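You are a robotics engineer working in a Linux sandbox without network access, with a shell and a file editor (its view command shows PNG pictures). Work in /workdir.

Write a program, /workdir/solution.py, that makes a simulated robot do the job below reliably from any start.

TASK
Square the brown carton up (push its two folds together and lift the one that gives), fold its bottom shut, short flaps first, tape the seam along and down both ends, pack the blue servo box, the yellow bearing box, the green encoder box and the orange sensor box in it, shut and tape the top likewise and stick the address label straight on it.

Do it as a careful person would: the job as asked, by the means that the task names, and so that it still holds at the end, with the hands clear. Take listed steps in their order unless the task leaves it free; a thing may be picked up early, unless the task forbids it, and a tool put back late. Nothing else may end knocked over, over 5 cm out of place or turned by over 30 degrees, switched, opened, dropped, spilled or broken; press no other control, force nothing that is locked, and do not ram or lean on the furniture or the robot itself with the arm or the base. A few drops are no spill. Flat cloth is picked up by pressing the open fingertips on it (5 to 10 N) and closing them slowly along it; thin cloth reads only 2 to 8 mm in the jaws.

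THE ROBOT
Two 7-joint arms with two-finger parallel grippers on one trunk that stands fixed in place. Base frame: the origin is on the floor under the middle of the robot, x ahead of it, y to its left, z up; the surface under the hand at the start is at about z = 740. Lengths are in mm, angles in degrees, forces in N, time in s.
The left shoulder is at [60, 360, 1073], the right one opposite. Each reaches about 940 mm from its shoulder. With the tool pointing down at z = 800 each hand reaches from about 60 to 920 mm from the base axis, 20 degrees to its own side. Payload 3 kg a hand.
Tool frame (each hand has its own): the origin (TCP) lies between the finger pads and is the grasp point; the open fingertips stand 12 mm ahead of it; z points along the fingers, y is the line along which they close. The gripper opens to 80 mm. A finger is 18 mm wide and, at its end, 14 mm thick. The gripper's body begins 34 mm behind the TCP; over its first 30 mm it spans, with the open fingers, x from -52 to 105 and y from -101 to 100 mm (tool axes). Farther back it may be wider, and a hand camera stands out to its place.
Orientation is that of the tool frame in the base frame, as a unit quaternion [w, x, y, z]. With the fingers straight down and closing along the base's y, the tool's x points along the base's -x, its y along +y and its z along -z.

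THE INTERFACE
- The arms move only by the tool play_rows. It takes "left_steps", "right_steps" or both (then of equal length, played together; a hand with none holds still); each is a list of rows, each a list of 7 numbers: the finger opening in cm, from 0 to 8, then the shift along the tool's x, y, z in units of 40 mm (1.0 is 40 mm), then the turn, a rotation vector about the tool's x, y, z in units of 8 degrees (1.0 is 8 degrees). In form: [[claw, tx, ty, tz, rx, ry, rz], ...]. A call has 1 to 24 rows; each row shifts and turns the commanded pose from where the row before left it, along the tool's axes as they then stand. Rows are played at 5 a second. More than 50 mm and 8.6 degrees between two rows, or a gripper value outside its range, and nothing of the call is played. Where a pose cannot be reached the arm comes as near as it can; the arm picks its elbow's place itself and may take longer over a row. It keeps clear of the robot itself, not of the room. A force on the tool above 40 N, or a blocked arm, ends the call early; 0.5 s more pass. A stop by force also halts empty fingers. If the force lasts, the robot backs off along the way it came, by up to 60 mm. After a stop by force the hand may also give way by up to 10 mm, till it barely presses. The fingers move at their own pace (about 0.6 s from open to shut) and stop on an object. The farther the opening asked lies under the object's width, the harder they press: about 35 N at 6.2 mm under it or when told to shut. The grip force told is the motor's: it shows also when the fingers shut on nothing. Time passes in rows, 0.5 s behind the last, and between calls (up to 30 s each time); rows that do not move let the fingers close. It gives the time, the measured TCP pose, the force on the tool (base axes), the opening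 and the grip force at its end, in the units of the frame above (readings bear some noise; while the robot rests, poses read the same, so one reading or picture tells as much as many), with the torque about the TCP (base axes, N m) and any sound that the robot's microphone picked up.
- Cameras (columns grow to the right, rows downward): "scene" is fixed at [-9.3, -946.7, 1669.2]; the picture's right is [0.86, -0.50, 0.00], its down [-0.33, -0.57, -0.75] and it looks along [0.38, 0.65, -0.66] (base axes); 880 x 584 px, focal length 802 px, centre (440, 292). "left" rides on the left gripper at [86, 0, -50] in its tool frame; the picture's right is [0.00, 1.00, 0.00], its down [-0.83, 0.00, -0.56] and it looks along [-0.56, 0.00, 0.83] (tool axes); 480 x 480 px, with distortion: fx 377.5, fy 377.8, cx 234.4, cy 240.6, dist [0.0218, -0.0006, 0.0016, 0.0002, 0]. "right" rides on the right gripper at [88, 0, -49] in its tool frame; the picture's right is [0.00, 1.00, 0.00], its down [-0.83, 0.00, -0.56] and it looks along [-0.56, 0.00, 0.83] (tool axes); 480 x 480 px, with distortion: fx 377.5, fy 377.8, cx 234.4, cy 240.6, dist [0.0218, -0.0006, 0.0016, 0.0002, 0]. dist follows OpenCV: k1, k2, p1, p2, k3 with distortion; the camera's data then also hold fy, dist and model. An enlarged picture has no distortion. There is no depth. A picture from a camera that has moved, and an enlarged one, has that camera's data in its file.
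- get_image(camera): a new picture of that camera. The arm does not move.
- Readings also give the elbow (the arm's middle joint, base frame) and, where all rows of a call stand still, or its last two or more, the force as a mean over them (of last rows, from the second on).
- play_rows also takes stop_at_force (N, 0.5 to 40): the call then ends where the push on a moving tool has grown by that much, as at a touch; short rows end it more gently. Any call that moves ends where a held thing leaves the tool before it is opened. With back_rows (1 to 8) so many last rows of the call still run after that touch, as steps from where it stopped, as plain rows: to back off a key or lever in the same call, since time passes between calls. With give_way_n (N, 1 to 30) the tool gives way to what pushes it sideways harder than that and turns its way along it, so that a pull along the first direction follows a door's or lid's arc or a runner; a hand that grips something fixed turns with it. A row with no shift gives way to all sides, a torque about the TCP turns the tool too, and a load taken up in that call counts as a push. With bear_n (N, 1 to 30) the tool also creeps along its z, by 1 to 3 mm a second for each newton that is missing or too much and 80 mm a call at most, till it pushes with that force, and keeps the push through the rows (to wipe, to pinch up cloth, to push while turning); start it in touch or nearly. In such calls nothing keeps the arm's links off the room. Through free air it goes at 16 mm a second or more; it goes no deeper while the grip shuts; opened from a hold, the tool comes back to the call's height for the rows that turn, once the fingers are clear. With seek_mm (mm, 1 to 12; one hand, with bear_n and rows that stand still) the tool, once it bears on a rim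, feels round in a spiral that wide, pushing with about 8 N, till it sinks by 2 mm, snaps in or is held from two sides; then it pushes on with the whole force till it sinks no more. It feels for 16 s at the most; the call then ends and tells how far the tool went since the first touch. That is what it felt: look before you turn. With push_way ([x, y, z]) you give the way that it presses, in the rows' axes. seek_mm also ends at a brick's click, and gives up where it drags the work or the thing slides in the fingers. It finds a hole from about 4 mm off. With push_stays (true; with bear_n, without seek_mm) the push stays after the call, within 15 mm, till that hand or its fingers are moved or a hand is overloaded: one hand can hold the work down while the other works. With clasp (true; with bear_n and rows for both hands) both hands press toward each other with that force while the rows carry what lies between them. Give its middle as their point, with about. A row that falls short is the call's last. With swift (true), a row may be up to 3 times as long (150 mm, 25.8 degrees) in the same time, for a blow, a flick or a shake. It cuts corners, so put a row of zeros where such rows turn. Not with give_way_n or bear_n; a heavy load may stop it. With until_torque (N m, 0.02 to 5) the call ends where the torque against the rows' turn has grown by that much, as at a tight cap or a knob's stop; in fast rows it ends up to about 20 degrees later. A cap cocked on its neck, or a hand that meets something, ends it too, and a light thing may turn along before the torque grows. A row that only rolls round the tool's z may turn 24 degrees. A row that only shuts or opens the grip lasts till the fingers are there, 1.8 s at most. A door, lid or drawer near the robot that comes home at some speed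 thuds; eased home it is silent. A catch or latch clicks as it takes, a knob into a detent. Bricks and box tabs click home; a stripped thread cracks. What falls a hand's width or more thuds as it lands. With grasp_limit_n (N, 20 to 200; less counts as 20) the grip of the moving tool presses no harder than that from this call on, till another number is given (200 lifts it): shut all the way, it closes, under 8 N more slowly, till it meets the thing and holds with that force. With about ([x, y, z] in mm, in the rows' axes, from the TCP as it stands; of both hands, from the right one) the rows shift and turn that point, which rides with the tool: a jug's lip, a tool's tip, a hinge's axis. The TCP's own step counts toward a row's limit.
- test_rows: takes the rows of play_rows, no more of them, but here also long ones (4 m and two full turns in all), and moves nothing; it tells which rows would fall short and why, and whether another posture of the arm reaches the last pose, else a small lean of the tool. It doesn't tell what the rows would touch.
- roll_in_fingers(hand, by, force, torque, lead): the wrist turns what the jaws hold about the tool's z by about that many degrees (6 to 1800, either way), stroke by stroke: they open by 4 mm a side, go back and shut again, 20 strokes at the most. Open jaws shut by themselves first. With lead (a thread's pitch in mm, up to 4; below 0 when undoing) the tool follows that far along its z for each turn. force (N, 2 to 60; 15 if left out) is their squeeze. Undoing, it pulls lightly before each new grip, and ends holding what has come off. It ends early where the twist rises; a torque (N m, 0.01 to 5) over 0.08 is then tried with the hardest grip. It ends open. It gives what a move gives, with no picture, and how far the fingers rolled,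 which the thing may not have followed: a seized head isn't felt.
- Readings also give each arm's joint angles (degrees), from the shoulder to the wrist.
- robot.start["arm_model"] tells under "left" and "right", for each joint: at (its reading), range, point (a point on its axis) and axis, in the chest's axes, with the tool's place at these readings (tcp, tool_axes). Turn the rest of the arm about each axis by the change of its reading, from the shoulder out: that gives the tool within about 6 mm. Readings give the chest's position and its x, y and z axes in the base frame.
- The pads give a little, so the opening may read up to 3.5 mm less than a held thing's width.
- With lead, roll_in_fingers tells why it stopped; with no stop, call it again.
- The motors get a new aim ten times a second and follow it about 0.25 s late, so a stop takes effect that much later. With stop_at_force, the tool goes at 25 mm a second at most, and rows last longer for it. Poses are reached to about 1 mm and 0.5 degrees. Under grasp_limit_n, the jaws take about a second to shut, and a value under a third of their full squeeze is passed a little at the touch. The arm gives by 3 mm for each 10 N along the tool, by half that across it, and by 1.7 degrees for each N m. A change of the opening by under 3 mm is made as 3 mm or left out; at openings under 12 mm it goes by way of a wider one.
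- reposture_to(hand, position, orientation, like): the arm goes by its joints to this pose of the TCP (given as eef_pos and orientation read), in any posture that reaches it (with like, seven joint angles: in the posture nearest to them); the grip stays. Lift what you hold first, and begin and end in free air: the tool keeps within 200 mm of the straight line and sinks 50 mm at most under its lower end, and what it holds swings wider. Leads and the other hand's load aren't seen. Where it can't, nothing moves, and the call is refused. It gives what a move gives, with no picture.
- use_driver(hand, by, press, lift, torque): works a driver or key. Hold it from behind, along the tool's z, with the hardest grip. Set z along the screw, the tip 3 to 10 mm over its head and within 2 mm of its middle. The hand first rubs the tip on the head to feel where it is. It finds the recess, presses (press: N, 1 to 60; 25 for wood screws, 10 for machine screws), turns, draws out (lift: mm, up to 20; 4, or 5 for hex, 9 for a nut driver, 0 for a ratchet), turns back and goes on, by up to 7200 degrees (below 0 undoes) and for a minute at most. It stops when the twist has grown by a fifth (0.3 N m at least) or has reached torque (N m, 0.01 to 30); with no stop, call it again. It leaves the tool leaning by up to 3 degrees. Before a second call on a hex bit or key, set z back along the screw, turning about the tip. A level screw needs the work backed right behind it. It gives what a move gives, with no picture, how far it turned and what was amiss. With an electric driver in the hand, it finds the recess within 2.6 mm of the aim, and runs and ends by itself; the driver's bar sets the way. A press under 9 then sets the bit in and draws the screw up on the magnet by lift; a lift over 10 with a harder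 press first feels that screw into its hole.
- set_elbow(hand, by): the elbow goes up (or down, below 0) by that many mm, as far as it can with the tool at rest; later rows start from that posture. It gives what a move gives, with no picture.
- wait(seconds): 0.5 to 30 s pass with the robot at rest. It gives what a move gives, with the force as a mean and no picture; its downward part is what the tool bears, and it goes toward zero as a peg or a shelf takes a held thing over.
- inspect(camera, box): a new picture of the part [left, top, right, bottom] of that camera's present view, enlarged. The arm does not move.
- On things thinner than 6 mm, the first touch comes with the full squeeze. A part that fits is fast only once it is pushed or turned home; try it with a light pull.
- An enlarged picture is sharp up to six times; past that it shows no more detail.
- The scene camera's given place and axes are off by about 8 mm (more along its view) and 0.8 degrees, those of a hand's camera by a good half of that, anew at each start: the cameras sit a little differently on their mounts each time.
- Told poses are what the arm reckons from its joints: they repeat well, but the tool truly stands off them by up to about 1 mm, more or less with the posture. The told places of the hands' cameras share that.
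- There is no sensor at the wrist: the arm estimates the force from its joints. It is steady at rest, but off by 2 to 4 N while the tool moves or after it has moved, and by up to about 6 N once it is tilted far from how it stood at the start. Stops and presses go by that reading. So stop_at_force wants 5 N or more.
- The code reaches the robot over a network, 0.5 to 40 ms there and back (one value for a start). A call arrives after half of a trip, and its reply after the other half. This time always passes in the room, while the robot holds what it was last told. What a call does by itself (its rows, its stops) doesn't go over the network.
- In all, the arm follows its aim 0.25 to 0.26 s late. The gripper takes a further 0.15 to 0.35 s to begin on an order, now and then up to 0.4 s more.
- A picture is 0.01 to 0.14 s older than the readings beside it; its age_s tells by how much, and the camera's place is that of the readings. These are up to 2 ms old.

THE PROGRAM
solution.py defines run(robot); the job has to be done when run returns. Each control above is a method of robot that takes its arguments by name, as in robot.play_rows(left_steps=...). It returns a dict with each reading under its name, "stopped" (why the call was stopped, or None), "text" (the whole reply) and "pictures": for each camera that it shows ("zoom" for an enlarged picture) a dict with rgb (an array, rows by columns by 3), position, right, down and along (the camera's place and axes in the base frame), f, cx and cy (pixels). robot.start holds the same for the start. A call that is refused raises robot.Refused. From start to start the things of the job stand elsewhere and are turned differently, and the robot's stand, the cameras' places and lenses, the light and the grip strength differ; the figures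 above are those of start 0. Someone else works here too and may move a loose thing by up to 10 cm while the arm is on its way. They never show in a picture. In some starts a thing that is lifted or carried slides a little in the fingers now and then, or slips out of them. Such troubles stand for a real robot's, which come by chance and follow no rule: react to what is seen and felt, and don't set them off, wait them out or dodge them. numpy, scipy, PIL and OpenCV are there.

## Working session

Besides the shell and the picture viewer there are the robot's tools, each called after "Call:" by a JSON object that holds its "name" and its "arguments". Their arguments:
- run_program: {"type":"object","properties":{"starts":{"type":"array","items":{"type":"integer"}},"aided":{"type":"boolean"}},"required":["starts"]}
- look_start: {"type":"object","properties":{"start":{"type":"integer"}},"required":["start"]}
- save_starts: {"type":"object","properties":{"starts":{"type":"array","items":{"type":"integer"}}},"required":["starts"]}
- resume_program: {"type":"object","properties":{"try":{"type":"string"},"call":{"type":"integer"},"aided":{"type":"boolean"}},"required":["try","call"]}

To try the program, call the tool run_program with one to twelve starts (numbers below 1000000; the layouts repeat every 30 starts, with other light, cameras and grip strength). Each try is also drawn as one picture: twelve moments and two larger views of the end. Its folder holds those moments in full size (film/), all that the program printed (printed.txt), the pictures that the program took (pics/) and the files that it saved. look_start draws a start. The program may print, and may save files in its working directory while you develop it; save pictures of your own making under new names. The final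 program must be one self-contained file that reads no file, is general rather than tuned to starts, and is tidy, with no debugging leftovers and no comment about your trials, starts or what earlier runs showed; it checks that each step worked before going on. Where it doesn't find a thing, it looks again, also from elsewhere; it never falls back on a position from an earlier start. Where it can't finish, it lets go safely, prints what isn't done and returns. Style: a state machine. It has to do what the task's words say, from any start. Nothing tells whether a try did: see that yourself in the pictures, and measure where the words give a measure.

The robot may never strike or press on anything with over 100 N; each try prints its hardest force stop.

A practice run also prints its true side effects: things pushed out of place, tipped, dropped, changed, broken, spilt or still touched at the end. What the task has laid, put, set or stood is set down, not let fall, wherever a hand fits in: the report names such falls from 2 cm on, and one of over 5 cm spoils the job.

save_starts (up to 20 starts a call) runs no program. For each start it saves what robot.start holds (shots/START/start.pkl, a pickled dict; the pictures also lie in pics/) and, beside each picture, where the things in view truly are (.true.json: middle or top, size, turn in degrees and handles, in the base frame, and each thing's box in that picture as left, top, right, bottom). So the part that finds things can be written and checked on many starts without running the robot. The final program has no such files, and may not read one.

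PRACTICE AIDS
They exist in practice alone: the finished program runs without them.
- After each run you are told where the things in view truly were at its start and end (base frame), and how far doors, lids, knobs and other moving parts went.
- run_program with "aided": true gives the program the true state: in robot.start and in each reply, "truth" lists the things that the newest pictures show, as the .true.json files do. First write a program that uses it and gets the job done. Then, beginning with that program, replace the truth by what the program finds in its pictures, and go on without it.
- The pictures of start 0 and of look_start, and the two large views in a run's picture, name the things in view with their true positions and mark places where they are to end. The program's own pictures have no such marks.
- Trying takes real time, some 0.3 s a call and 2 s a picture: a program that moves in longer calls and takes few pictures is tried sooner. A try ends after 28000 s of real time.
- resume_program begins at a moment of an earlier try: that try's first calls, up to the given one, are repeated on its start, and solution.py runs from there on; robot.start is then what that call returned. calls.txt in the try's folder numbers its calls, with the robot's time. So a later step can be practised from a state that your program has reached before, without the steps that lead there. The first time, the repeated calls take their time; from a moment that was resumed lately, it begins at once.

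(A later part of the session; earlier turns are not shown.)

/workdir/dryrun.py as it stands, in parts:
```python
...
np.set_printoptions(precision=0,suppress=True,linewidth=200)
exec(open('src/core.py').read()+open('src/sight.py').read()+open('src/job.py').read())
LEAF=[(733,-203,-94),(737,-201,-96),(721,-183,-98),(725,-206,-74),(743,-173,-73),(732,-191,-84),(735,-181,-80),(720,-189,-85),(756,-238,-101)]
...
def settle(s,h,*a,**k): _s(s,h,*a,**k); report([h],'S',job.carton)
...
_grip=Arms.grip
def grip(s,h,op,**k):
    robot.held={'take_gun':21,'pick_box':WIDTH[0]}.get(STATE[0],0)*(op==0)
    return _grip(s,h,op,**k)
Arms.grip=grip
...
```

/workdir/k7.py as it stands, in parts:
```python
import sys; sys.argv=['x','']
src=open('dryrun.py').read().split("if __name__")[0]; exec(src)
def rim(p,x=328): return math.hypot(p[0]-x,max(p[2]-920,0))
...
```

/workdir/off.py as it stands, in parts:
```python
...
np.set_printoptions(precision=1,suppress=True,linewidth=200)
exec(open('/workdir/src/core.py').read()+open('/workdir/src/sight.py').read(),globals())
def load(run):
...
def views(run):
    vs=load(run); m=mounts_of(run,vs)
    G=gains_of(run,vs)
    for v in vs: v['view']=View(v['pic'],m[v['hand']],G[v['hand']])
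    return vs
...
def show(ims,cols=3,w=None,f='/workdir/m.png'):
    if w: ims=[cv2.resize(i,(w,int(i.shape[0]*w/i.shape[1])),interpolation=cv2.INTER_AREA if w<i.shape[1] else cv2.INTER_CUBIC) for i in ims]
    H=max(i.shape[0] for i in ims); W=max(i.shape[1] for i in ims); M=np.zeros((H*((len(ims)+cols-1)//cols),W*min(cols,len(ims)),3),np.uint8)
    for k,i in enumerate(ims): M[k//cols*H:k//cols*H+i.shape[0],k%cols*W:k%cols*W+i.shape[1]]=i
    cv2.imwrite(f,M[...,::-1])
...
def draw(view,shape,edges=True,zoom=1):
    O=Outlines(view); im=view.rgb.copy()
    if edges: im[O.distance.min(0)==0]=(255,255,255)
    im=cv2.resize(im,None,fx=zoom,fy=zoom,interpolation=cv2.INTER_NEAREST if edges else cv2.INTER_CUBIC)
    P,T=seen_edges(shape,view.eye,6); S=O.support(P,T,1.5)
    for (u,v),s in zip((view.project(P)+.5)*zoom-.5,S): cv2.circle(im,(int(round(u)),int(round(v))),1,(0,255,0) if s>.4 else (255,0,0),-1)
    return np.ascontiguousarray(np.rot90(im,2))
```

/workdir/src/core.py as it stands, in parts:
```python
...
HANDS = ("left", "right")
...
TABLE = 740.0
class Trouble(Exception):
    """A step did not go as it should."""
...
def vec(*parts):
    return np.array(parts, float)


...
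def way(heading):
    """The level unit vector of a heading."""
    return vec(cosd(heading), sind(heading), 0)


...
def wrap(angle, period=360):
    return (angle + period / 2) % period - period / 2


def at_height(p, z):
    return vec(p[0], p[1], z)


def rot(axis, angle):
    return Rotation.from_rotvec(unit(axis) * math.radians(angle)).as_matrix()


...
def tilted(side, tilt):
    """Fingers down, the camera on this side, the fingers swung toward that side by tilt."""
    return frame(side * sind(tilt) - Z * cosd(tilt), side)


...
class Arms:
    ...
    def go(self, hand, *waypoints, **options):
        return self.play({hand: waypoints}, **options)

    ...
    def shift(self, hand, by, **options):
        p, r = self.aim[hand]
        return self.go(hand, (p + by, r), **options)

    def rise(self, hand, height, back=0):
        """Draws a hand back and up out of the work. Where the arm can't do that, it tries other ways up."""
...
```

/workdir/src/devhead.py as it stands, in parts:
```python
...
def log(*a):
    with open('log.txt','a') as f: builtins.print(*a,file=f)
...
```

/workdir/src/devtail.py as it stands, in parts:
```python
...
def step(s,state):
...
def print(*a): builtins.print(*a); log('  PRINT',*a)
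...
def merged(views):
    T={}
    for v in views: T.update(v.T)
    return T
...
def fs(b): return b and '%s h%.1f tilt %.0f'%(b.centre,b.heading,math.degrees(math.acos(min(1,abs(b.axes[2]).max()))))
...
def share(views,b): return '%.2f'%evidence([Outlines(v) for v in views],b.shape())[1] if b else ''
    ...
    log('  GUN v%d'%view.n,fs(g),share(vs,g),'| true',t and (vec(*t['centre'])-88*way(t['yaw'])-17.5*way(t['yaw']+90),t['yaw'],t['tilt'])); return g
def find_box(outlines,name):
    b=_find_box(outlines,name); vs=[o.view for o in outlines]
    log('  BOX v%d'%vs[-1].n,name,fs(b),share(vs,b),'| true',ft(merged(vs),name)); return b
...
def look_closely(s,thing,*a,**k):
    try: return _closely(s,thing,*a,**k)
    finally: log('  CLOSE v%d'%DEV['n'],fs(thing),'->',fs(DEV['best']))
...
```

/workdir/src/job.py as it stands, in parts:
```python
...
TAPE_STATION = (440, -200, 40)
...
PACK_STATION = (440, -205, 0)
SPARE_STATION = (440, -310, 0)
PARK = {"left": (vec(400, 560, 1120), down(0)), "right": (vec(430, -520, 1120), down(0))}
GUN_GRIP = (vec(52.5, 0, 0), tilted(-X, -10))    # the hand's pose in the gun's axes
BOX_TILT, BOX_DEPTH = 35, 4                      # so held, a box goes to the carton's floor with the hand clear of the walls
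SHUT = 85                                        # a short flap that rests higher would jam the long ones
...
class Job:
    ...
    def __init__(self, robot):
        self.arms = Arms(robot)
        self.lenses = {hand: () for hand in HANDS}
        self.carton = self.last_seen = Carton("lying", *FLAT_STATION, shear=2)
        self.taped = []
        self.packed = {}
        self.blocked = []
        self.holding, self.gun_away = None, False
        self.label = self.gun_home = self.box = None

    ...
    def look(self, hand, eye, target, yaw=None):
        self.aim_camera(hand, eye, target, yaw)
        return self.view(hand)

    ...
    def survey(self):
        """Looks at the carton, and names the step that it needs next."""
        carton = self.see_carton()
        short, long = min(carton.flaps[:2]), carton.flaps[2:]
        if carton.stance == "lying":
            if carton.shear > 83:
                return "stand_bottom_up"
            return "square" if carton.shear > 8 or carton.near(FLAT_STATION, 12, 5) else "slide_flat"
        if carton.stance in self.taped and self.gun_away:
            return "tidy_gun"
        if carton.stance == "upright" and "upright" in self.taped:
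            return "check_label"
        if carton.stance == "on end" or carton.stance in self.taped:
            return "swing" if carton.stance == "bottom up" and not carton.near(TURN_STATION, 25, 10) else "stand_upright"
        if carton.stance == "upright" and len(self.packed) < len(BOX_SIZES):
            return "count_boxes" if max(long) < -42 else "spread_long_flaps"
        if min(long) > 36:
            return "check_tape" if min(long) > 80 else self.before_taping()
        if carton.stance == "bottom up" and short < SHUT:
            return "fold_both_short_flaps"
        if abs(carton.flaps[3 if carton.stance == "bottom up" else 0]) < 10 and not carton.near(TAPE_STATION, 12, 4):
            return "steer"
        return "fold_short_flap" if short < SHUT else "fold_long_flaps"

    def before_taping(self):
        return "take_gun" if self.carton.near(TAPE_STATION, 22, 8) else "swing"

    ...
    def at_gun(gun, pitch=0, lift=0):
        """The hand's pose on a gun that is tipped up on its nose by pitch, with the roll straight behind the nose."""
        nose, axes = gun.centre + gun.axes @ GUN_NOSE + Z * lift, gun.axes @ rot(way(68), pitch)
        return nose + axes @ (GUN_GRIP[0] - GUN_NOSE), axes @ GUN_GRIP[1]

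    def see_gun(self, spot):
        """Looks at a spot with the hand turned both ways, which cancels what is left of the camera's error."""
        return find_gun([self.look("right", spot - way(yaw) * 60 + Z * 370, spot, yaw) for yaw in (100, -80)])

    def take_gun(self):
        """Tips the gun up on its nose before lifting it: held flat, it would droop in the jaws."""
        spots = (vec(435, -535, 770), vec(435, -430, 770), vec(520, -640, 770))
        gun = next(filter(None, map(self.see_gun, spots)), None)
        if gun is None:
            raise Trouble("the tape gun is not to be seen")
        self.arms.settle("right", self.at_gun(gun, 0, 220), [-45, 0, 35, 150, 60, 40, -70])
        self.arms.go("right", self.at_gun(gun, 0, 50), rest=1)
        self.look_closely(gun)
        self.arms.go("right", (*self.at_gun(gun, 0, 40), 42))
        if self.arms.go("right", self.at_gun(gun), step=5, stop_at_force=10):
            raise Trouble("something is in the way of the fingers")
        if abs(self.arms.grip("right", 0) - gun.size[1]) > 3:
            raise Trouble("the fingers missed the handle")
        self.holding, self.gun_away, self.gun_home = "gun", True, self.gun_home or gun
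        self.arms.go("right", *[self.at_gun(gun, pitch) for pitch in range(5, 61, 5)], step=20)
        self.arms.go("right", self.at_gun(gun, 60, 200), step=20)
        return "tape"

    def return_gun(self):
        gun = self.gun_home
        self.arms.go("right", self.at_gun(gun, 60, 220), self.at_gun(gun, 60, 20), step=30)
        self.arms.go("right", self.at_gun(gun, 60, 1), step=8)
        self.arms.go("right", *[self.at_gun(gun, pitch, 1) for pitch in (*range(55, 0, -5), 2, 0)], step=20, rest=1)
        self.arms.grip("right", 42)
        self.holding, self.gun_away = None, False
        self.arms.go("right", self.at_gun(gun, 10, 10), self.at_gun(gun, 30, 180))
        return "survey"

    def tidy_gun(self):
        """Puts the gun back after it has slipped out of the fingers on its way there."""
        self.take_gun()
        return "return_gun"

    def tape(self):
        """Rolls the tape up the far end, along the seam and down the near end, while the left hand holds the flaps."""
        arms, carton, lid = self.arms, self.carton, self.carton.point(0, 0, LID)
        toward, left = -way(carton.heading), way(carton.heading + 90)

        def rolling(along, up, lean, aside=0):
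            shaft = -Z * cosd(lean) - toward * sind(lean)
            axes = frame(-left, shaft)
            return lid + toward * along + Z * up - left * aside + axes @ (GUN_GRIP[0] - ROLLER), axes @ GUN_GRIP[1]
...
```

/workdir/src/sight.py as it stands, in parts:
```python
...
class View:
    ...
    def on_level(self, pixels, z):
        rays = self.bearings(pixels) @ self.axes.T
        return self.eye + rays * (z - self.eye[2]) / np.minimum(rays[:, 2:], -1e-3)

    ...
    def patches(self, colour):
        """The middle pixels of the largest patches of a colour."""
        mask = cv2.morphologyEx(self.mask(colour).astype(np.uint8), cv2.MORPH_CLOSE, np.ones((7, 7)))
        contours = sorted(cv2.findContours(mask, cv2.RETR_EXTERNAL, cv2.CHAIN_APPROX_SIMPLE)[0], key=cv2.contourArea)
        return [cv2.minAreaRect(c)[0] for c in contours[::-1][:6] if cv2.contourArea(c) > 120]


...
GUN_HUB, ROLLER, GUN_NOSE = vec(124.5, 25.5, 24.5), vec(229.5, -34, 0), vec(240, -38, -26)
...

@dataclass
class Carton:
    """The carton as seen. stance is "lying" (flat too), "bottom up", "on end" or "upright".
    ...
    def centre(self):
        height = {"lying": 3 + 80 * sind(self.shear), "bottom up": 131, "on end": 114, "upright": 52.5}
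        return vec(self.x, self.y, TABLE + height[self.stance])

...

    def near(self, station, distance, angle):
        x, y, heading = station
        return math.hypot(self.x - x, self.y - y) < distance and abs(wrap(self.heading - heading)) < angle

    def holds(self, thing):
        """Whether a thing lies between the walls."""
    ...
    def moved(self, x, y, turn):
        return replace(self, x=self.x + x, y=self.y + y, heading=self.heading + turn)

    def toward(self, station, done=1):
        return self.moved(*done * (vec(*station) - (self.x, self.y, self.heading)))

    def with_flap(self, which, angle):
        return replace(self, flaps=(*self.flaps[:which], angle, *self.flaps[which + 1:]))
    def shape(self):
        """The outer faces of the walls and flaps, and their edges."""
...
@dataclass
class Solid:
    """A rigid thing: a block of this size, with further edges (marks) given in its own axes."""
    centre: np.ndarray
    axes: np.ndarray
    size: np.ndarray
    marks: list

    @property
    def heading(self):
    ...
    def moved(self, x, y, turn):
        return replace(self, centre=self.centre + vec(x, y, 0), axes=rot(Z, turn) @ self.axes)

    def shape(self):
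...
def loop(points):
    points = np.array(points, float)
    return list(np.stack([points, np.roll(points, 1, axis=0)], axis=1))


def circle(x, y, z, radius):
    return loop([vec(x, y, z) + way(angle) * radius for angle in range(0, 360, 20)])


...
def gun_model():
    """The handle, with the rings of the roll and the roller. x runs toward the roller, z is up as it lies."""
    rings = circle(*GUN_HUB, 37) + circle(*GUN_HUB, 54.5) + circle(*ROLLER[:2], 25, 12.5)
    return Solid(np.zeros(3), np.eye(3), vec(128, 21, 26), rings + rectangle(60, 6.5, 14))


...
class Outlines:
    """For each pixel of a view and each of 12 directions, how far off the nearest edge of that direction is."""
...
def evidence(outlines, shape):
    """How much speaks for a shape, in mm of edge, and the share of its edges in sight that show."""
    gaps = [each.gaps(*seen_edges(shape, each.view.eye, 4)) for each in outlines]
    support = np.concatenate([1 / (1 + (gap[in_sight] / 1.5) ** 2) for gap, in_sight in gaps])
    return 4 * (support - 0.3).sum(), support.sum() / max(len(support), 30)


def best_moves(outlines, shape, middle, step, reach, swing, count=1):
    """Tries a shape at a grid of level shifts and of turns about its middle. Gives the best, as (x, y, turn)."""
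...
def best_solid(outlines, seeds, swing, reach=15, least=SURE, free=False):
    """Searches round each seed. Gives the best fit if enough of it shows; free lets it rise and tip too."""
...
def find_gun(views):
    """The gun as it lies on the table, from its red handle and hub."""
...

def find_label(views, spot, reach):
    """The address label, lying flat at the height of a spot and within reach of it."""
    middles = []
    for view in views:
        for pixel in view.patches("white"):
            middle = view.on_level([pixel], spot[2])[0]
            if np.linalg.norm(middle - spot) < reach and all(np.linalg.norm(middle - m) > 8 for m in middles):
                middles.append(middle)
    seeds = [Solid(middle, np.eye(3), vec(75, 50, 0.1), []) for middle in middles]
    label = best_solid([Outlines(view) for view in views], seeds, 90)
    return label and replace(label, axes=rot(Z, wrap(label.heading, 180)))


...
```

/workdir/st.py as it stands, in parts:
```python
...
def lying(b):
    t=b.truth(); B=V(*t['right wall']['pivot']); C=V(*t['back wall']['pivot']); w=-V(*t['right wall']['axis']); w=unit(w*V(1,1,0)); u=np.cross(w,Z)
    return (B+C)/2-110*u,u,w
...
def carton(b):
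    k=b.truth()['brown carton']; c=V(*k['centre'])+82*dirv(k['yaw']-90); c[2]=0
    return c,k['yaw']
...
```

```bash
cd /workdir; tail -8 runs/075_start6/log.txt | cut -c1-160; grep -v "aim_camera\|calibrate" runs/075_start15/log.txt | cut -c1-160 | head -30; grep -h "slid\|slip" runs/075_start6/*.txt | head
```

```text
  CLOSE v11 [ 360.8 -610.6  769. ] h20.8 tilt 0 -> [ 363.2 -609.4  769. ] h21.0 tilt 0
64.1 take_gun:1142 r [ 410 -592  809] e [-0.2 -0.2 -0.1] F [ 0.  -1.5  1.1] op 41.9 q [-57, 14, 24, 154, 20, 8, -75]
66.2 take_gun:1143 r [ 410 -592  769] e [-0.1  0.3  0.8] F [1.  0.  1.1] op 41.9 q [-55, 22, 21, 152, 19, 2, -76]
67.8 take_gun:1145 Gr [ 410 -592  769] e [-0.1  0.5 -0.3] F [0.6 0.3 0.7] op 21.8 gf 25.9 q [-55, 22, 21, 152, 19, 1, -76]
  ?? stopped in row 8 (right hand) the held thing left the tool; the commanded pose is now the measured one
  stopped: stopped in row 8 (right hand): the held thing left the tool; the commanded pose is now the measured one
69.7 take_gun:1148 r [ 462 -592  877] e [0. 0. 0.] F [-1.8  1.2  0.9] op 0.0 q [-25, 17, -2, 124, -8, 65, -41]
  PRINT take_gun: stopped in row 8 (right hand): the held thing left the tool; the commanded pose is now the measured one
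  LABEL v7 [538.  134.6 815.5] h10.6 tilt 0 0.84 | true [539.0, 134.0, 815.0] h-79.0 tilt 0
== #2 take_gun t=35 call 20 cpu 13
  GUN v10 [ 370.1 -521.2  769. ] h-12.9 tilt 0 0.77 | true (array([ 371.3, -522.3,  769. ]), -13.0, 0)
62.3 take_gun:1139 Sr [ 421 -533  989] e [-0.4  0.4 -0.1] F [0.8 1.1 1.4] op 79.9 q [-63, -29, 40, 157, 33, 40, -37]
64.1 take_gun:1140 r [ 421 -533  819] e [0.  0.1 0.2] F [1.2 0.5 0.8] op 79.9 q [-54, 10, 22, 160, -25, 1, 5]
  CLOSE v11 [ 370.1 -521.2  769. ] h-12.9 tilt 0 -> [ 372.3 -521.6  769. ] h-12.7 tilt 0
66.6 take_gun:1142 r [ 421 -533  809] e [ 0.1  0.1 -0.2] F [ 0.4 -0.2  2.1] op 42.2 q [-48, 12, 14, 159, -28, -1, 7]
68.8 take_gun:1143 r [ 421 -533  769] e [-0.5  0.1 -0.1] F [0.4 0.  0.9] op 42.2 q [-32, 21, -2, 157, -30, -8, 9]
69.9 take_gun:1145 Gr [ 421 -533  769] e [-0.5 -0.  -0.1] F [ 0.2 -0.2  1.3] op 21.8 gf 25.9 q [-32, 21, -2, 157, -30, -8, 9]
72.8 take_gun:1148 r [ 517 -600  919] e [ 0.4 -0.4 -0.1] F [-1.4  0.6 -1.4] op 21.8 q [-59, 44, 36, 88, -9, 105, -3]
75.4 take_gun:1149 r [ 517 -600 1119] e [-0.   0.8 -0.1] F [ 0.4  0.  -1.7] op 21.8 q [-58, 34, 38, 73, -2, 128, -1]
76.3 experiment:1557 r [ 517 -600 1119] e [-0.   0.7 -0.1] F [ 0.4  0.  -1.4] op 21.8 q [-58, 34, 38, 73, -2, 128, -1]
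  ?? heard thud
77.4 experiment:1560 Gr [ 517 -600 1119] e [0.2 0.7 0.8] F [-0.2  0.2  2.6] op 27.0 gf 0.1 q [-58, 34, 38, 73, -2, 128, -1]
== #3 recover t=80 call 37 cpu 17
83.4 recover:781 Gl [ 400  560 1120] e [-0.8 -0.7 -0.3] F [-1.1  1.2 -0.6] op 79.9 gf 0.1 q [-13, -30, -15, 140, -8, 69, -23]
84.6 recover:783 Sl [ 400  560 1120] e [-0.3  0.1  0. ] F [-1.9 -0.3  1.3] op 79.9 q [-29, -29, -1, 140, -1, 69, -30]
85.7 recover:781 Gr [ 517 -600 1119] e [0.3 0.6 0.3] F [-0.8 -0.3  2.8] op 38.9 gf 0.1 q [-58, 34, 38, 73, -2, 128, -1]
88.3 recover:783 Sr [ 430 -520 1120] e [-0.2 -0.2  0.6] F [0.4 0.  0.5] op 38.9 q [-23, -28, -1, 139, 0, 68, -23]
  PRINT DROP 200 0 ([427.0, -496.0, 789.0], -30.0, 90)
== #4 take_gun t=93 call 44 cpu 17
  GUN v14 None  | true (array([ 342. , -467.2,  789. ]), -30.0, 90)
  GUN v16 None  | true (array([ 342. , -467.2,  789. ]), -30.0, 90)
  GUN v18 None  | true (array([ 342. , -467.2,  789. ]), -30.0, 90)
  PRINT take_gun: the tape gun is not to be seen
```

View /workdir/runs/075_start15/film.png

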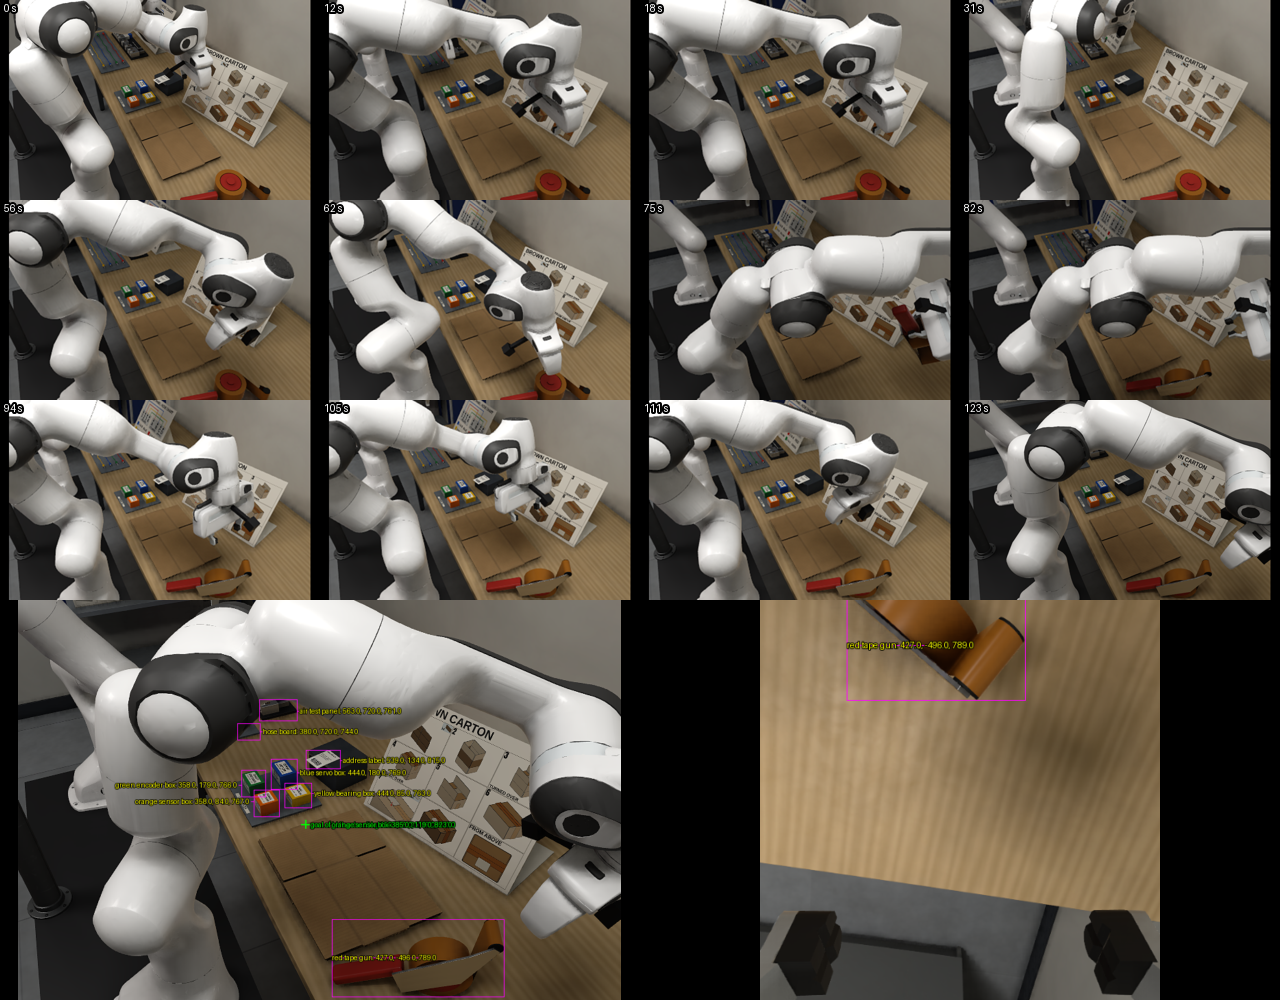

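```bash
cd /workdir; python3 - <<'E'
s=open('src/sight.py').read()
s=s.replace('''def find_label(views, spot, reach):''','''def find_fallen_gun(views):
    """The gun upside down or on one of its edges, from its handle, its side plate and the rims of its roll."""
    plate = loop([(x, y, -29) for x, y in ((50, 39), (155, 38), (233, -34), (226, -44), (186, -31), (50, -15))])
    rims = circle(*GUN_HUB[:2], -25, 54.5) + circle(*GUN_HUB[:2], 25, 54.5)
    outlines, seeds = [Outlines(view) for view in views], []
    for roll, pitch, height in ((180, -4, 21), (-90, -21, 32), (90, 7, 18)):
        axes = rot(Y, pitch) @ rot(X, roll)
        marks = plate + [edge for edge in rims if (axes @ (edge[0] - GUN_HUB * (1, 1, 0)))[2] > 0]
        for view in views:
            for pixel in view.patches("red")[:2]:
                seed = replace(gun_model(), centre=view.on_level([pixel], TABLE + height + 12)[0] - Z * 12, axes=axes, marks=marks)
                seeds.append(seed.moved(*best_moves(outlines, seed.shape(), seed.centre, 6, 24, 180)[0]))
    seeds.sort(key=lambda seed: evidence(outlines, seed.shape())[0])
    return best_solid(outlines, seeds[-4:], 5, 9, least=LIKELY, free=True)


def find_label(views, spot, reach):''')
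open('src/sight.py','w').write(s)
E
cat > g2.py <<'E'
from off import *
LIKELY=-1
ims=[]
for run,pairs in (('074_start45',[(28,29),(30,31),(32,33)]),('072_start44',[(36,37),(38,39),(40,41)]),('075_start15',[(9,10),(13,14),(15,16),(17,18)]),('075_start0',[(13,14),(19,20),(21,22),(23,24)])):
    vs={int(v['file'][-7:-4]):v for v in views(run)}
    for p in pairs:
        if p[1] not in vs: continue
        V=[vs[n]['view'] for n in p]; t0=time.time(); g=find_fallen_gun(V); t=vs[p[0]]['T'].get('red tape gun') or vs[p[1]]['T'].get('red tape gun')
        f=find_gun(V); O=[Outlines(v) for v in V]
        print(run,p,'flat',f and '%.2f'%evidence(O,f.shape())[1],'| fallen',g and (g.centre+g.axes@vec(-5.7,1,0),round(g.heading,1),(g.axes[2]*100).round(),np.round(evidence(O,g.shape()),2).tolist()),'| true',t and (t['handles'],t['yaw'],t['tilt']),'%.0fs'%(time.time()-t0))
        if g: ims+=[draw(V[0],g.shape(),False)]
show(ims[:12],4,330)
E
python3 g2.py
```

```text
074_start45 (28, 29) flat None | fallen (array([ 574.8, -395.9,  759.2]), -73.0, array([   7.,    2., -100.]), [535.03, 0.53]) | true ([[573.0, -396.0, 761.0]], -71.0, 176) 11s
074_start45 (30, 31) flat None | fallen (array([ 572.8, -396.1,  759.7]), -71.4, array([   5.,   -2., -100.]), [585.8, 0.6]) | true ([[573.0, -396.0, 761.0]], -71.0, 176) 11s
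074_start45 (32, 33) flat None | fallen (array([ 573.6, -395.9,  760.3]), -71.9, array([   5.,   -1., -100.]), [561.79, 0.59]) | true ([[573.0, -396.0, 761.0]], -71.0, 176) 8s
072_start44 (36, 37) flat None | fallen (array([ 509.7, -374.8,  761.5]), -61.2, array([   5.,   -0., -100.]), [541.19, 0.53]) | true ([[510.0, -374.0, 761.0]], -61.0, 176) 11s
072_start44 (38, 39) flat None | fallen (array([ 510.8, -375.6,  758.3]), -61.4, array([   8.,   -0., -100.]), [804.62, 0.63]) | true ([[510.0, -374.0, 761.0]], -61.0, 176) 12s
072_start44 (40, 41) flat None | fallen (array([ 508.5, -376. ,  760.4]), -61.2, array([   6.,    3., -100.]), [536.97, 0.6]) | true ([[510.0, -374.0, 761.0]], -61.0, 176) 8s
075_start15 (9, 10) flat 0.77 | fallen None | true ([[366.0, -520.0, 769.0]], -13.0, 0) 11s
075_start15 (13, 14) flat None | fallen (array([ 345.3, -448.9,  770.6]), -29.9, array([ 36., -93.,  -1.]), [971.01, 0.68]) | true ([[346.0, -449.0, 772.0]], -30.0, 90) 6s
075_start15 (15, 16) flat None | fallen (array([ 344.9, -450. ,  771.8]), -29.4, array([ 35., -94.,  -2.]), [716.75, 0.61]) | true ([[346.0, -449.0, 772.0]], -30.0, 90) 8s
075_start15 (17, 18) flat None | fallen (array([ 345.6, -447.6,  771.2]), -30.0, array([ 34., -94.,   0.]), [641.86, 0.72]) | true ([[346.0, -449.0, 772.0]], -30.0, 90) 3s
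075_start0 (13, 14) flat 0.58 | fallen (array([ 314.7, -323.2,  761. ]), 100.9, array([-13.,  95., -29.]), [327.04, 0.63]) | true ([[322.0, -331.0, 780.0]], -81.0, 3) 6s
075_start0 (19, 20) flat None | fallen (array([ 350.3, -564. ,  771.6]), -32.5, array([ 32., -95.,   2.]), [506.02, 0.63]) | true ([[350.0, -561.0, 772.0]], -32.0, 90) 6s
075_start0 (21, 22) flat None | fallen (array([ 350. , -562.8,  769.9]), -32.1, array([ 36., -93.,   1.]), [688.09, 0.58]) | true ([[350.0, -561.0, 772.0]], -32.0, 90) 5s
```

View /workdir/m.png

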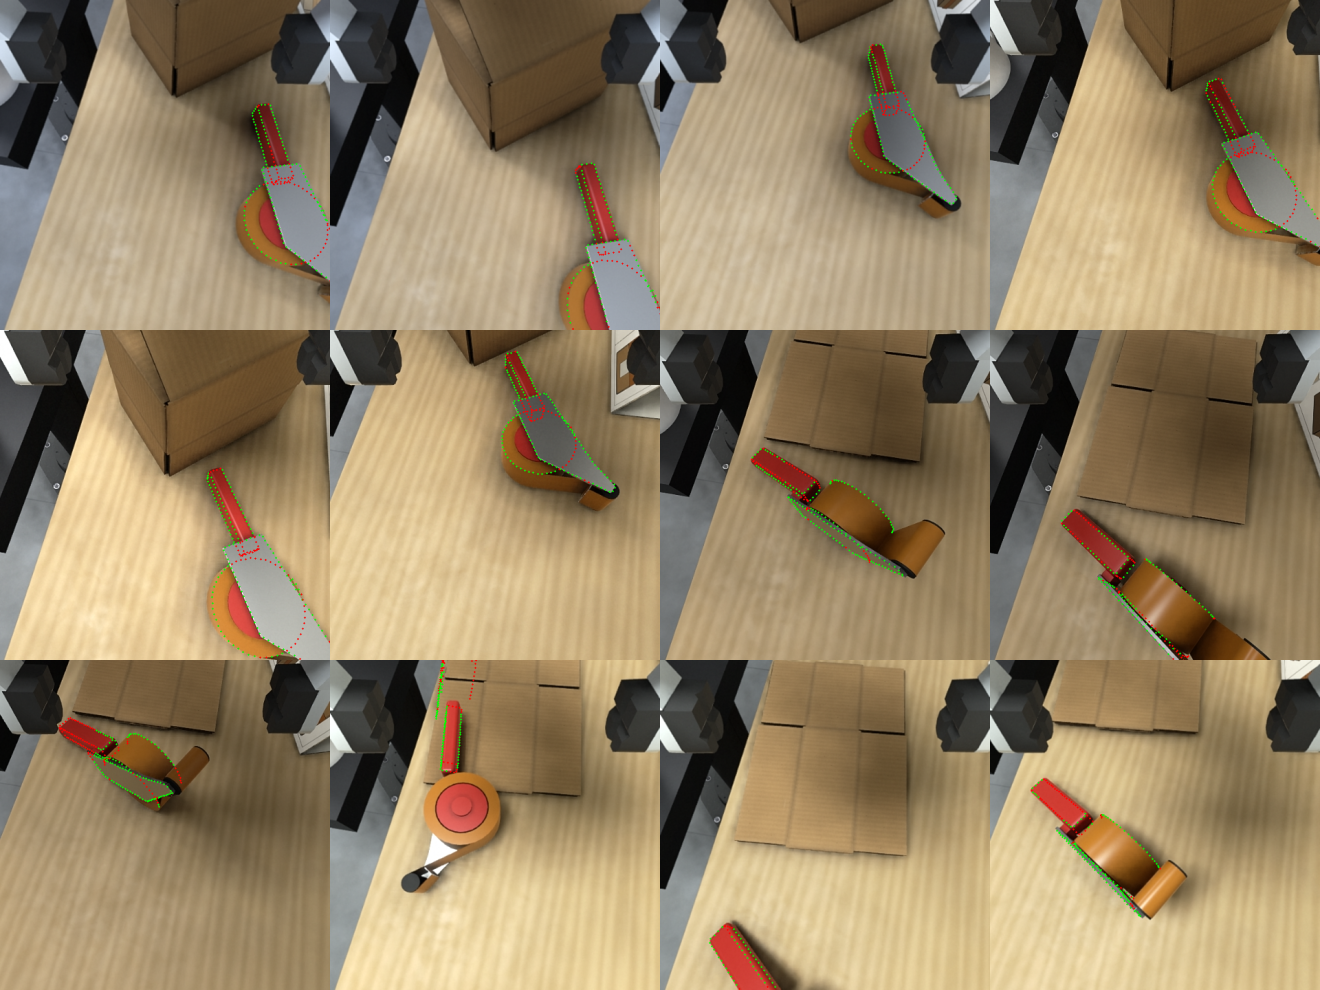

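```bash
cd /workdir; python3 - <<'E'
s=open('src/sight.py').read()
s=s.replace('''@dataclass
class Carton:''','''class Thing:
    """Has a centre and a heading, and can be moved over the table. A station is an x, a y and a heading."""

    def near(self, station, distance, angle):
        return math.dist(self.centre[:2], station[:2]) < distance and abs(wrap(self.heading - station[2])) < angle

    def toward(self, station, done=1):
        return self.moved(*done * vec(*(station[:2] - self.centre[:2]), wrap(station[2] - self.heading)))


@dataclass
class Carton(Thing):''')
s=s.replace('''    def near(self, station, distance, angle):
        x, y, heading = station
        return math.hypot(self.x - x, self.y - y) < distance and abs(wrap(self.heading - heading)) < angle

''','')
s=s.replace('''    def toward(self, station, done=1):
        return self.moved(*done * (vec(*station) - (self.x, self.y, self.heading)))

''','')
s=s.replace("class Solid:","class Solid(Thing):")
open('src/sight.py','w').write(s)

s=open('src/job.py').read()
a=s.index("    def see_gun(self, spot):"); b=s.index("    def tape(self):")
s=s[:a]+'''    def see_gun(self, spot):
        """Looks at a spot with the hand turned both ways, which cancels what is left of the camera's error."""
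        views = [self.look("right", spot - way(yaw) * 60 + Z * 370, spot, yaw) for yaw in (100, -80)]
        return find_gun(views) or (find_fallen_gun(views) if self.gun_away else None)

    def look_for_gun(self):
        """Names what the gun needs next. After slipping out of the fingers it may lie anywhere, on any side."""
        spots = (vec(435, -535, 770), vec(435, -430, 770), vec(520, -640, 770))
        gun = next(filter(None, map(self.see_gun, spots)), None)
        if gun and self.gun_away:
            gun = self.see_gun(at_height(gun.centre + gun.axes[:, 0] * 88, 770))
        if gun is None:
            raise Trouble("the tape gun is not to be seen")
        self.gun = gun
        if gun.axes[2, 2] > 0.7:
            return "drag_gun" if self.gun_away and not gun.near(GUN_STATION, 90, 30) else "take_gun"
        return "flip_gun" if gun.axes[2, 2] < -0.7 and gun.near(FALLEN_STATION, 30, 15) else "drag_gun"

    def grip_handle(self, pose, like=None, limit=200):
        arms, (p, r) = self.arms, pose
        arms.settle("right", (p + Z * 220, r), like)
        arms.go("right", (p + Z * 50, r), rest=1)
        self.look_closely(self.gun)
        arms.go("right", (p + Z * 40, r, 44))
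        if arms.go("right", pose, step=5, stop_at_force=10):
            raise Trouble("something is in the way of the fingers")
        if abs(arms.grip("right", 0, limit) - abs(r[:, 1] @ self.gun.axes[:, 1:]) @ self.gun.size[1:]) > 4:
            raise Trouble("the fingers missed the handle")

    def take_gun(self):
        """Tips the gun up on its nose before lifting it: held flat, it would droop in the jaws."""
        gun = self.gun
        self.grip_handle(self.at_gun(gun), [-45, 0, 35, 150, 60, 40, -70])
        self.holding, self.gun_away, self.gun_home = "gun", True, self.gun_home or gun
        self.arms.go("right", *[self.at_gun(gun, pitch) for pitch in range(5, 61, 5)], step=20)
        self.arms.go("right", self.at_gun(gun, 60, 200), step=20)
        return "return_gun" if self.carton.stance in self.taped else "tape"

    def return_gun(self):
        gun = self.gun_home
        self.arms.go("right", self.at_gun(gun, 60, 220), self.at_gun(gun, 60, 20), step=30)
        self.arms.go("right", self.at_gun(gun, 60, 1), step=8)
        self.arms.go("right", *[self.at_gun(gun, pitch, 1) for pitch in (*range(55, 0, -5), 2, 0)], step=20, rest=1)
        self.arms.grip("right", 42)
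        self.holding, self.gun_away = None, False
        self.arms.go("right", self.at_gun(gun, 10, 10), self.at_gun(gun, 30, 180))
        return "survey"

    def drag_gun(self):
        """Drags a fallen gun to where there is room. If it stands on its edge, it is leaned over onto its plate there."""
        arms, gun = self.arms, self.gun
        station = GUN_STATION if gun.axes[2, 2] > 0.7 else FALLEN_STATION

        def dragging(done):
            now = gun.toward(station, done)
            return now.centre + now.axes[:, 0] * 28 + Z * 4, tilted(-way(now.heading), -8)

        self.grip_handle(dragging(0))
        arms.go("right", *map(dragging, np.linspace(0, 1, 9)), step=12, turn=4, rest=1)
        p, r = arms.aim["right"]
        if abs(gun.axes[2, 2]) < 0.7:
            over = -gun.toward(station).axes[:, 2]
            edge = at_height(p + over * 25, TABLE)
            leans = [rot(np.cross(Z, over), angle) for angle in (8, 16, 24, 32)]
            arms.go("right", *[(edge + lean @ (p - edge), lean @ r) for lean in leans], turn=4, rest=1)
        arms.grip("right", 80)
        arms.shift("right", -70 * arms.aim["right"][1][:, 2], step=10)
        arms.rise("right", 1040)
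        return "look_for_gun"

    def flip_gun(self):
        """Lifts the upturned gun by its butt till it hangs from the fingers, and lays it down the other way round."""
        arms, gun, butt = self.arms, self.gun, vec(-45, 0, -3)
        laid = replace(gun, centre=at_height(GUN_STATION, TABLE + 29), axes=rot(Z, GUN_STATION[2]))

        def raised(lying, pitch, lift):
            nose = lying.centre + lying.axes @ GUN_NOSE
            return nose + rot(way(lying.heading + 90), pitch) @ lying.axes @ (butt - GUN_NOSE) + Z * lift

        r = tilted(way(gun.heading), 10)
        self.grip_handle((raised(gun, 0, 0), r), limit=25)
        arms.go("right", *[(raised(gun, pitch, pitch / 6), r) for pitch in range(10, 81, 10)], step=15)
        arms.go("right", (raised(laid, 80, 40), tilted(-way(laid.heading), 10)), step=15, turn=5)
        arms.go("right", *[(raised(laid, pitch, lift), tilted(-way(laid.heading), -10 - 0.45 * pitch))
                           for pitch, lift in [(80, 40)] + [(pitch, 2) for pitch in range(80, -1, -10)]], step=12, turn=4, rest=1)
        arms.grip("right", 44)
        arms.rise("right", 1040)
        return "look_for_gun"

'''+s[b:]
s=s.replace('''            return "tidy_gun"''','''            return "look_for_gun"''')
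s=s.replace('''return "take_gun" if self.carton.near(TAPE_STATION''','''return "look_for_gun" if self.carton.near(TAPE_STATION''')
s=s.replace("self.label = self.gun_home = self.box = None","self.label = self.gun = self.gun_home = self.box = None")
s=s.replace('''SPARE_STATION = (440, -310, 0)
''','''SPARE_STATION = (440, -310, 0)
GUN_STATION = (380, -560, 0)       # places for the handle of a gun that has slipped: lying as it should, and fallen over
FALLEN_STATION = (420, -520, -40)
''')
open('src/job.py','w').write(s)

s=open('src/devtail.py').read()
s=s.replace('''def find_box(outlines,name):''','''_fallen=find_fallen_gun
def find_fallen_gun(vs):
    g=_fallen(vs); t=merged(vs).get('red tape gun')
    log('  FALLEN v%d'%vs[-1].n,fs(g),g and g.axes[2],share(vs,g),'| true',t and (t['handles'],t['yaw'],t['tilt'])); return g
def find_box(outlines,name):''')
open('src/devtail.py','w').write(s)
s=open('dryrun.py').read()
s=s.replace("robot.held={'take_gun':21,","robot.held={'take_gun':21,'flip_gun':21,'drag_gun':21 if job.gun is None or abs(job.gun.axes[2,2])>.7 else 26,").replace("def grip(s,h,op,**k):","def grip(s,h,op,*a,**k):").replace("return _grip(s,h,op,**k)","return _grip(s,h,op,*a,**k)")
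open('dryrun.py','w').write(s)
E
cat > fr1.py <<'E'
job.carton=Carton('bottom up',*TAPE_STATION); job.gun_away=True
for h in HANDS: job.arms.settle(h,PARK[h])
def G(x,y,h,roll,pitch,z): return replace(gun_model(),centre=vec(x,y,740+z),axes=rot(Z,h)@rot(Y,pitch)@rot(X,roll))
for g,st in ((G(510,-378,-61,180,-4,21),'drag_gun'),(G(420,-520,-40,180,-4,21),'flip_gun'),(G(345,-450,-30,-90,-21,32),'drag_gun'),(G(405,-345,-47,-90,-21,32),'drag_gun'),(G(400,-580,-60,0,0,29),'drag_gun'),(G(380,-560,0,0,0,29),'take_gun')):
    job.gun=g; job.step(st); job.arms.settle('right',PARK['right'])
E
FROM="$(cat fr1.py)" python3 dryrun.py drag_gun,flip_gun,take_gun 2>&1 | grep -v "<module>"
```

```text
== drag_gun t=3
  grip_handle:1170 Sr [ 524. -402.  987.] q [-4, -9, 1, 144, -10, 41, 65] carton=11
  grip_handle:1171 r [ 524. -402.  817.] q [-4, 16, -2, 145, -23, 15, 76] 
  grip_handle:1173 r [ 524. -402.  807.] q [-3, 17, -3, 145, -23, 14, 77] 
  grip_handle:1174 r [ 524. -402.  767.] q [0, 25, -7, 143, -25, 9, 80] gun=2
  drag_gun:1208 r [ 441. -538.  767.] q [-25, 22, -6, 152, -36, -2, 45] gun=-9
  drag_gun:1216 r [ 434. -532.  836.] q [-40, 6, 12, 158, -20, 8, 32] gun=-9
  rise:197 r [ 434. -532. 1040.] q [-36, -26, 12, 152, 4, 46, 12] 
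== flip_gun t=23
  grip_handle:1170 Sr [ 385. -491.  981.] q [-22, -32, 1, 167, -4, 36, -158] lim=6
  grip_handle:1171 r [ 385. -491.  811.] q [-39, 8, 4, 161, -72, 1, -104] lim=3
  grip_handle:1173 r [ 385. -491.  801.] q [-37, 11, 1, 159, -81, 1, -95] 
  grip_handle:1174 r [ 385. -491.  761.] q [-39, 21, 4, 149, -110, 2, -65] gun=-4
  flip_gun:1231 r [ 532. -614. 1088.] q [-25, -8, -3, 127, -3, 50, -166] lim=3 gun=-4
  flip_gun:1232 r [ 593. -560. 1068.] q [-21, 9, 1, 105, -4, 75, -18] 
  flip_gun:1233 r [ 335. -560.  768.] q [-13, 18, -10, 154, 100, 7, -122] lim=8 gun=2
  rise:197 r [ 335. -560. 1040.] q [-34, -41, -5, 163, 4, 50, -40] lim=2 gun=2
== drag_gun t=65
  grip_handle:1170 Sr [ 368. -463. 1006.] q [-18, -41, 1, 168, -2, 45, 13] lim=5
  grip_handle:1171 r [ 368. -463.  836.] q [-31, -4, 9, 173, -15, 2, 23] lim=0
  grip_handle:1173 r [ 368. -463.  826.] q [-42, 0, 15, 171, -36, 1, 38] lim=2
  grip_handle:1174 r [ 368. -463.  786.] q [-34, 14, 0, 158, -96, -1, 91] lim=4
  drag_gun:1208 r [ 440. -537.  786.] q [-45, 19, 10, 151, -54, 5, 59] gun=9
  drag_gun:1214 r [ 422. -558.  792.] q [-110, 45, 53, 153, -45, 3, 22] gun=1
  drag_gun:1216 r [ 391. -580.  851.] q [-135, 45, 73, 158, -41, 16, 17] gun=1 DRIFT
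  rise:197 r [ 391. -580. 1040.] q [-160, 58, 114, 155, -27, 47, 23] lim=3 DRIFT
== drag_gun t=88
  grip_handle:1170 Sr [ 423. -364. 1006.] q [0, -31, 2, 161, -7, 45, 53] carton=19
  grip_handle:1171 r [ 423. -364.  836.] q [-12, 1, 7, 164, -32, 10, 73] lim=7
  grip_handle:1173 r [ 423. -364.  826.] q [-12, 3, 6, 163, -38, 9, 78] 
  grip_handle:1174 r [ 423. -364.  786.] q [-4, 14, -5, 158, -61, 4, 98] 
  drag_gun:1208 r [ 440. -537.  786.] q [-37, 18, 4, 152, -46, 3, 52] gun=9
  drag_gun:1214 r [ 422. -558.  792.] q [-110, 44, 53, 154, -40, 2, 18] gun=1
  drag_gun:1216 r [ 391. -580.  851.] q [-134, 44, 73, 159, -37, 15, 14] gun=1 DRIFT
  rise:197 r [ 391. -580. 1040.] q [-161, 57, 115, 155, -25, 47, 22] lim=3 DRIFT
== drag_gun t=112
  grip_handle:1170 Sr [ 414. -604.  993.] q [-35, -17, 1, 152, -5, 38, 30] 
  grip_handle:1171 r [ 414. -604.  823.] q [-35, 11, -2, 154, -20, 8, 42] 
  grip_handle:1173 r [ 414. -604.  813.] q [-34, 13, -3, 154, -21, 7, 44] 
  grip_handle:1174 r [ 414. -604.  773.] q [-29, 21, -8, 151, -23, 0, 46] gun=-3
  drag_gun:1208 r [ 408. -560.  773.] q [-55, 21, 14, 154, -42, -1, 0] gun=-3
  drag_gun:1216 r [ 398. -560.  842.] q [-101, 8, 65, 161, -13, 9, -24] gun=5 DRIFT
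  rise:197 r [ 398. -560. 1040.] q [-164, 41, 133, 152, -32, 55, -7] lim=0 DRIFT
== take_gun t=132
  grip_handle:1170 Sr [ 432. -560.  989.] q [-66, -23, 38, 153, 30, 40, -51] 
  grip_handle:1171 r [ 432. -560.  819.] q [-62, 13, 29, 156, -9, 4, -25] 
  grip_handle:1173 r [ 432. -560.  809.] q [-58, 15, 25, 156, -11, 2, -23] 
  grip_handle:1174 r [ 432. -560.  769.] q [-47, 22, 13, 154, -13, -4, -22] gun=-11
  take_gun:1184 r [ 541. -604.  919.] q [-41, 44, 20, 79, -9, 110, -17] gun=-11
  take_gun:1185 r [ 541. -604. 1119.] q [-39, 37, 20, 60, -7, 135, -18] 
t=147
```

```bash
cd /workdir; python3 - <<'E'
s=open('src/job.py').read()
s=s.replace("GUN_STATION = (380, -560, 0) ","GUN_STATION = (425, -570, 0) ").replace("FALLEN_STATION = (420, -520, -40)","FALLEN_STATION = (490, -550, -40)")
s=s.replace("not gun.near(GUN_STATION, 90, 30)","not gun.near(GUN_STATION, 110, 35)")
s=s.replace("now.axes[:, 0] * 28 + Z * 4, tilted(-way(now.heading), -8)","now.axes[:, 0] * 25 + Z * 4, tilted(-way(now.heading), -3)")
s=s.replace("r = tilted(way(gun.heading), 10)","r = tilted(way(gun.heading), 5)")
s=s.replace("tilted(-way(laid.heading), 10)), step=15","tilted(-way(laid.heading), 5)), step=15")
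s=s.replace("-10 - 0.45 * pitch","-0.6 * pitch")
open('src/job.py','w').write(s)
E
sed -i 's/G(420,-520,-40/G(490,-550,-40/; s/G(380,-560,0/G(425,-570,0/' fr1.py
FROM="$(cat fr1.py)" python3 dryrun.py drag_gun,flip_gun,take_gun 2>&1 | grep -v "<module>\|grip_handle:117[13]"
python3 - <<'E'
from off import *
vs={int(v['file'][-7:-4]):v for v in views('074_start45')}
v=vs[29]['view']; print(v.on_level([(479-10/330*480,479-27/330*480),(479-290/330*480,479-58/330*480)],740))
E
```

```text
== drag_gun t=3
  grip_handle:1170 Sr [ 522. -400.  987.] q [-5, -8, 0, 142, -4, 45, 59] carton=19
  grip_handle:1174 r [ 522. -400.  767.] q [-3, 24, -3, 143, -8, 11, 63] gun=1
  drag_gun:1208 r [ 509. -566.  767.] q [-30, 27, 3, 138, -10, 13, 24] gun=0
  drag_gun:1216 r [ 506. -564.  837.] q [-31, 15, 6, 141, -7, 21, 21] gun=0
  rise:197 r [ 506. -564. 1040.] q [-31, -9, 7, 135, 0, 52, 15] 
== flip_gun t=23
  grip_handle:1170 Sr [ 455. -521.  981.] q [-22, -15, 0, 151, -2, 39, -160] 
  grip_handle:1174 r [ 455. -521.  761.] q [-21, 23, -3, 151, -10, 2, -153] gun=-4
  flip_gun:1231 r [ 602. -644. 1088.] q [-26, 8, -2, 107, -1, 60, -167] gun=-4
  flip_gun:1232 r [ 638. -570. 1068.] q [-12, 15, -9, 99, 0, 71, -20] 
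  flip_gun:1233 r [ 380. -570.  768.] q [-20, 18, -8, 156, 22, 7, -50] gun=3
  rise:197 r [ 380. -570. 1040.] q [-14, -28, -19, 151, -11, 57, -25] gun=3
== drag_gun t=65
  grip_handle:1170 Sr [ 365. -462. 1005.] q [-18, -39, 0, 166, -1, 50, 12] lim=8
  grip_handle:1174 r [ 365. -462.  785.] q [-16, 10, -5, 169, -12, -2, 21] lim=2
  drag_gun:1208 r [ 508. -565.  785.] q [-25, 24, 0, 139, -4, 14, 19] lim=4
  drag_gun:1214 r [ 490. -586.  791.] q [-85, 35, 49, 140, 28, 14, -28] gun=12
  drag_gun:1216 r [ 464. -612.  851.] q [-95, 23, 56, 143, 33, 26, -31] gun=12
  rise:197 r [ 464. -612. 1040.] q [-101, -18, 55, 136, 52, 67, -33] 
== drag_gun t=87
  grip_handle:1170 Sr [ 421. -362. 1005.] q [0, -29, 1, 159, -3, 49, 49] carton=16
  grip_handle:1174 r [ 421. -362.  785.] q [1, 13, -4, 162, -18, 4, 62] 
  drag_gun:1208 r [ 508. -565.  785.] q [-30, 24, 4, 139, -10, 15, 23] 
  drag_gun:1214 r [ 490. -586.  791.] q [-89, 38, 51, 141, 16, 13, -20] gun=12
  drag_gun:1216 r [ 464. -612.  851.] q [-103, 28, 62, 144, 21, 23, -23] gun=12
  rise:197 r [ 464. -612. 1040.] q [-158, 22, 119, 140, 17, 48, -8] lim=5 DRIFT
== drag_gun t=112
  grip_handle:1170 Sr [ 412. -602.  993.] q [-34, -16, 0, 149, -2, 44, 27] 
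  grip_handle:1174 r [ 412. -602.  773.] q [-33, 20, -2, 151, -5, 7, 30] gun=5
  drag_gun:1208 r [ 450. -570.  773.] q [-46, 22, 13, 147, -20, 9, -15] gun=5
  drag_gun:1216 r [ 446. -570.  843.] q [-54, 9, 24, 151, -7, 19, -25] gun=5
  rise:197 r [ 446. -570. 1040.] q [-52, -19, 22, 143, 11, 53, -37] 
== take_gun t=131
  grip_handle:1170 Sr [ 478. -570.  989.] q [-65, -13, 38, 146, 21, 37, -43] 
  grip_handle:1174 r [ 478. -570.  769.] q [-47, 26, 14, 146, -20, 1, -15] gun=-11
  take_gun:1184 r [ 586. -614.  919.] q [-38, 55, 20, 60, -11, 118, -16] gun=-11
  take_gun:1185 r [ 586. -614. 1119.] q [-27, 55, 2, 28, 0, 148, -23]  ERR 11
t=147
[[ 794.3 -827.4  740. ]
 [ 258.4 -858.7  740. ]]
```

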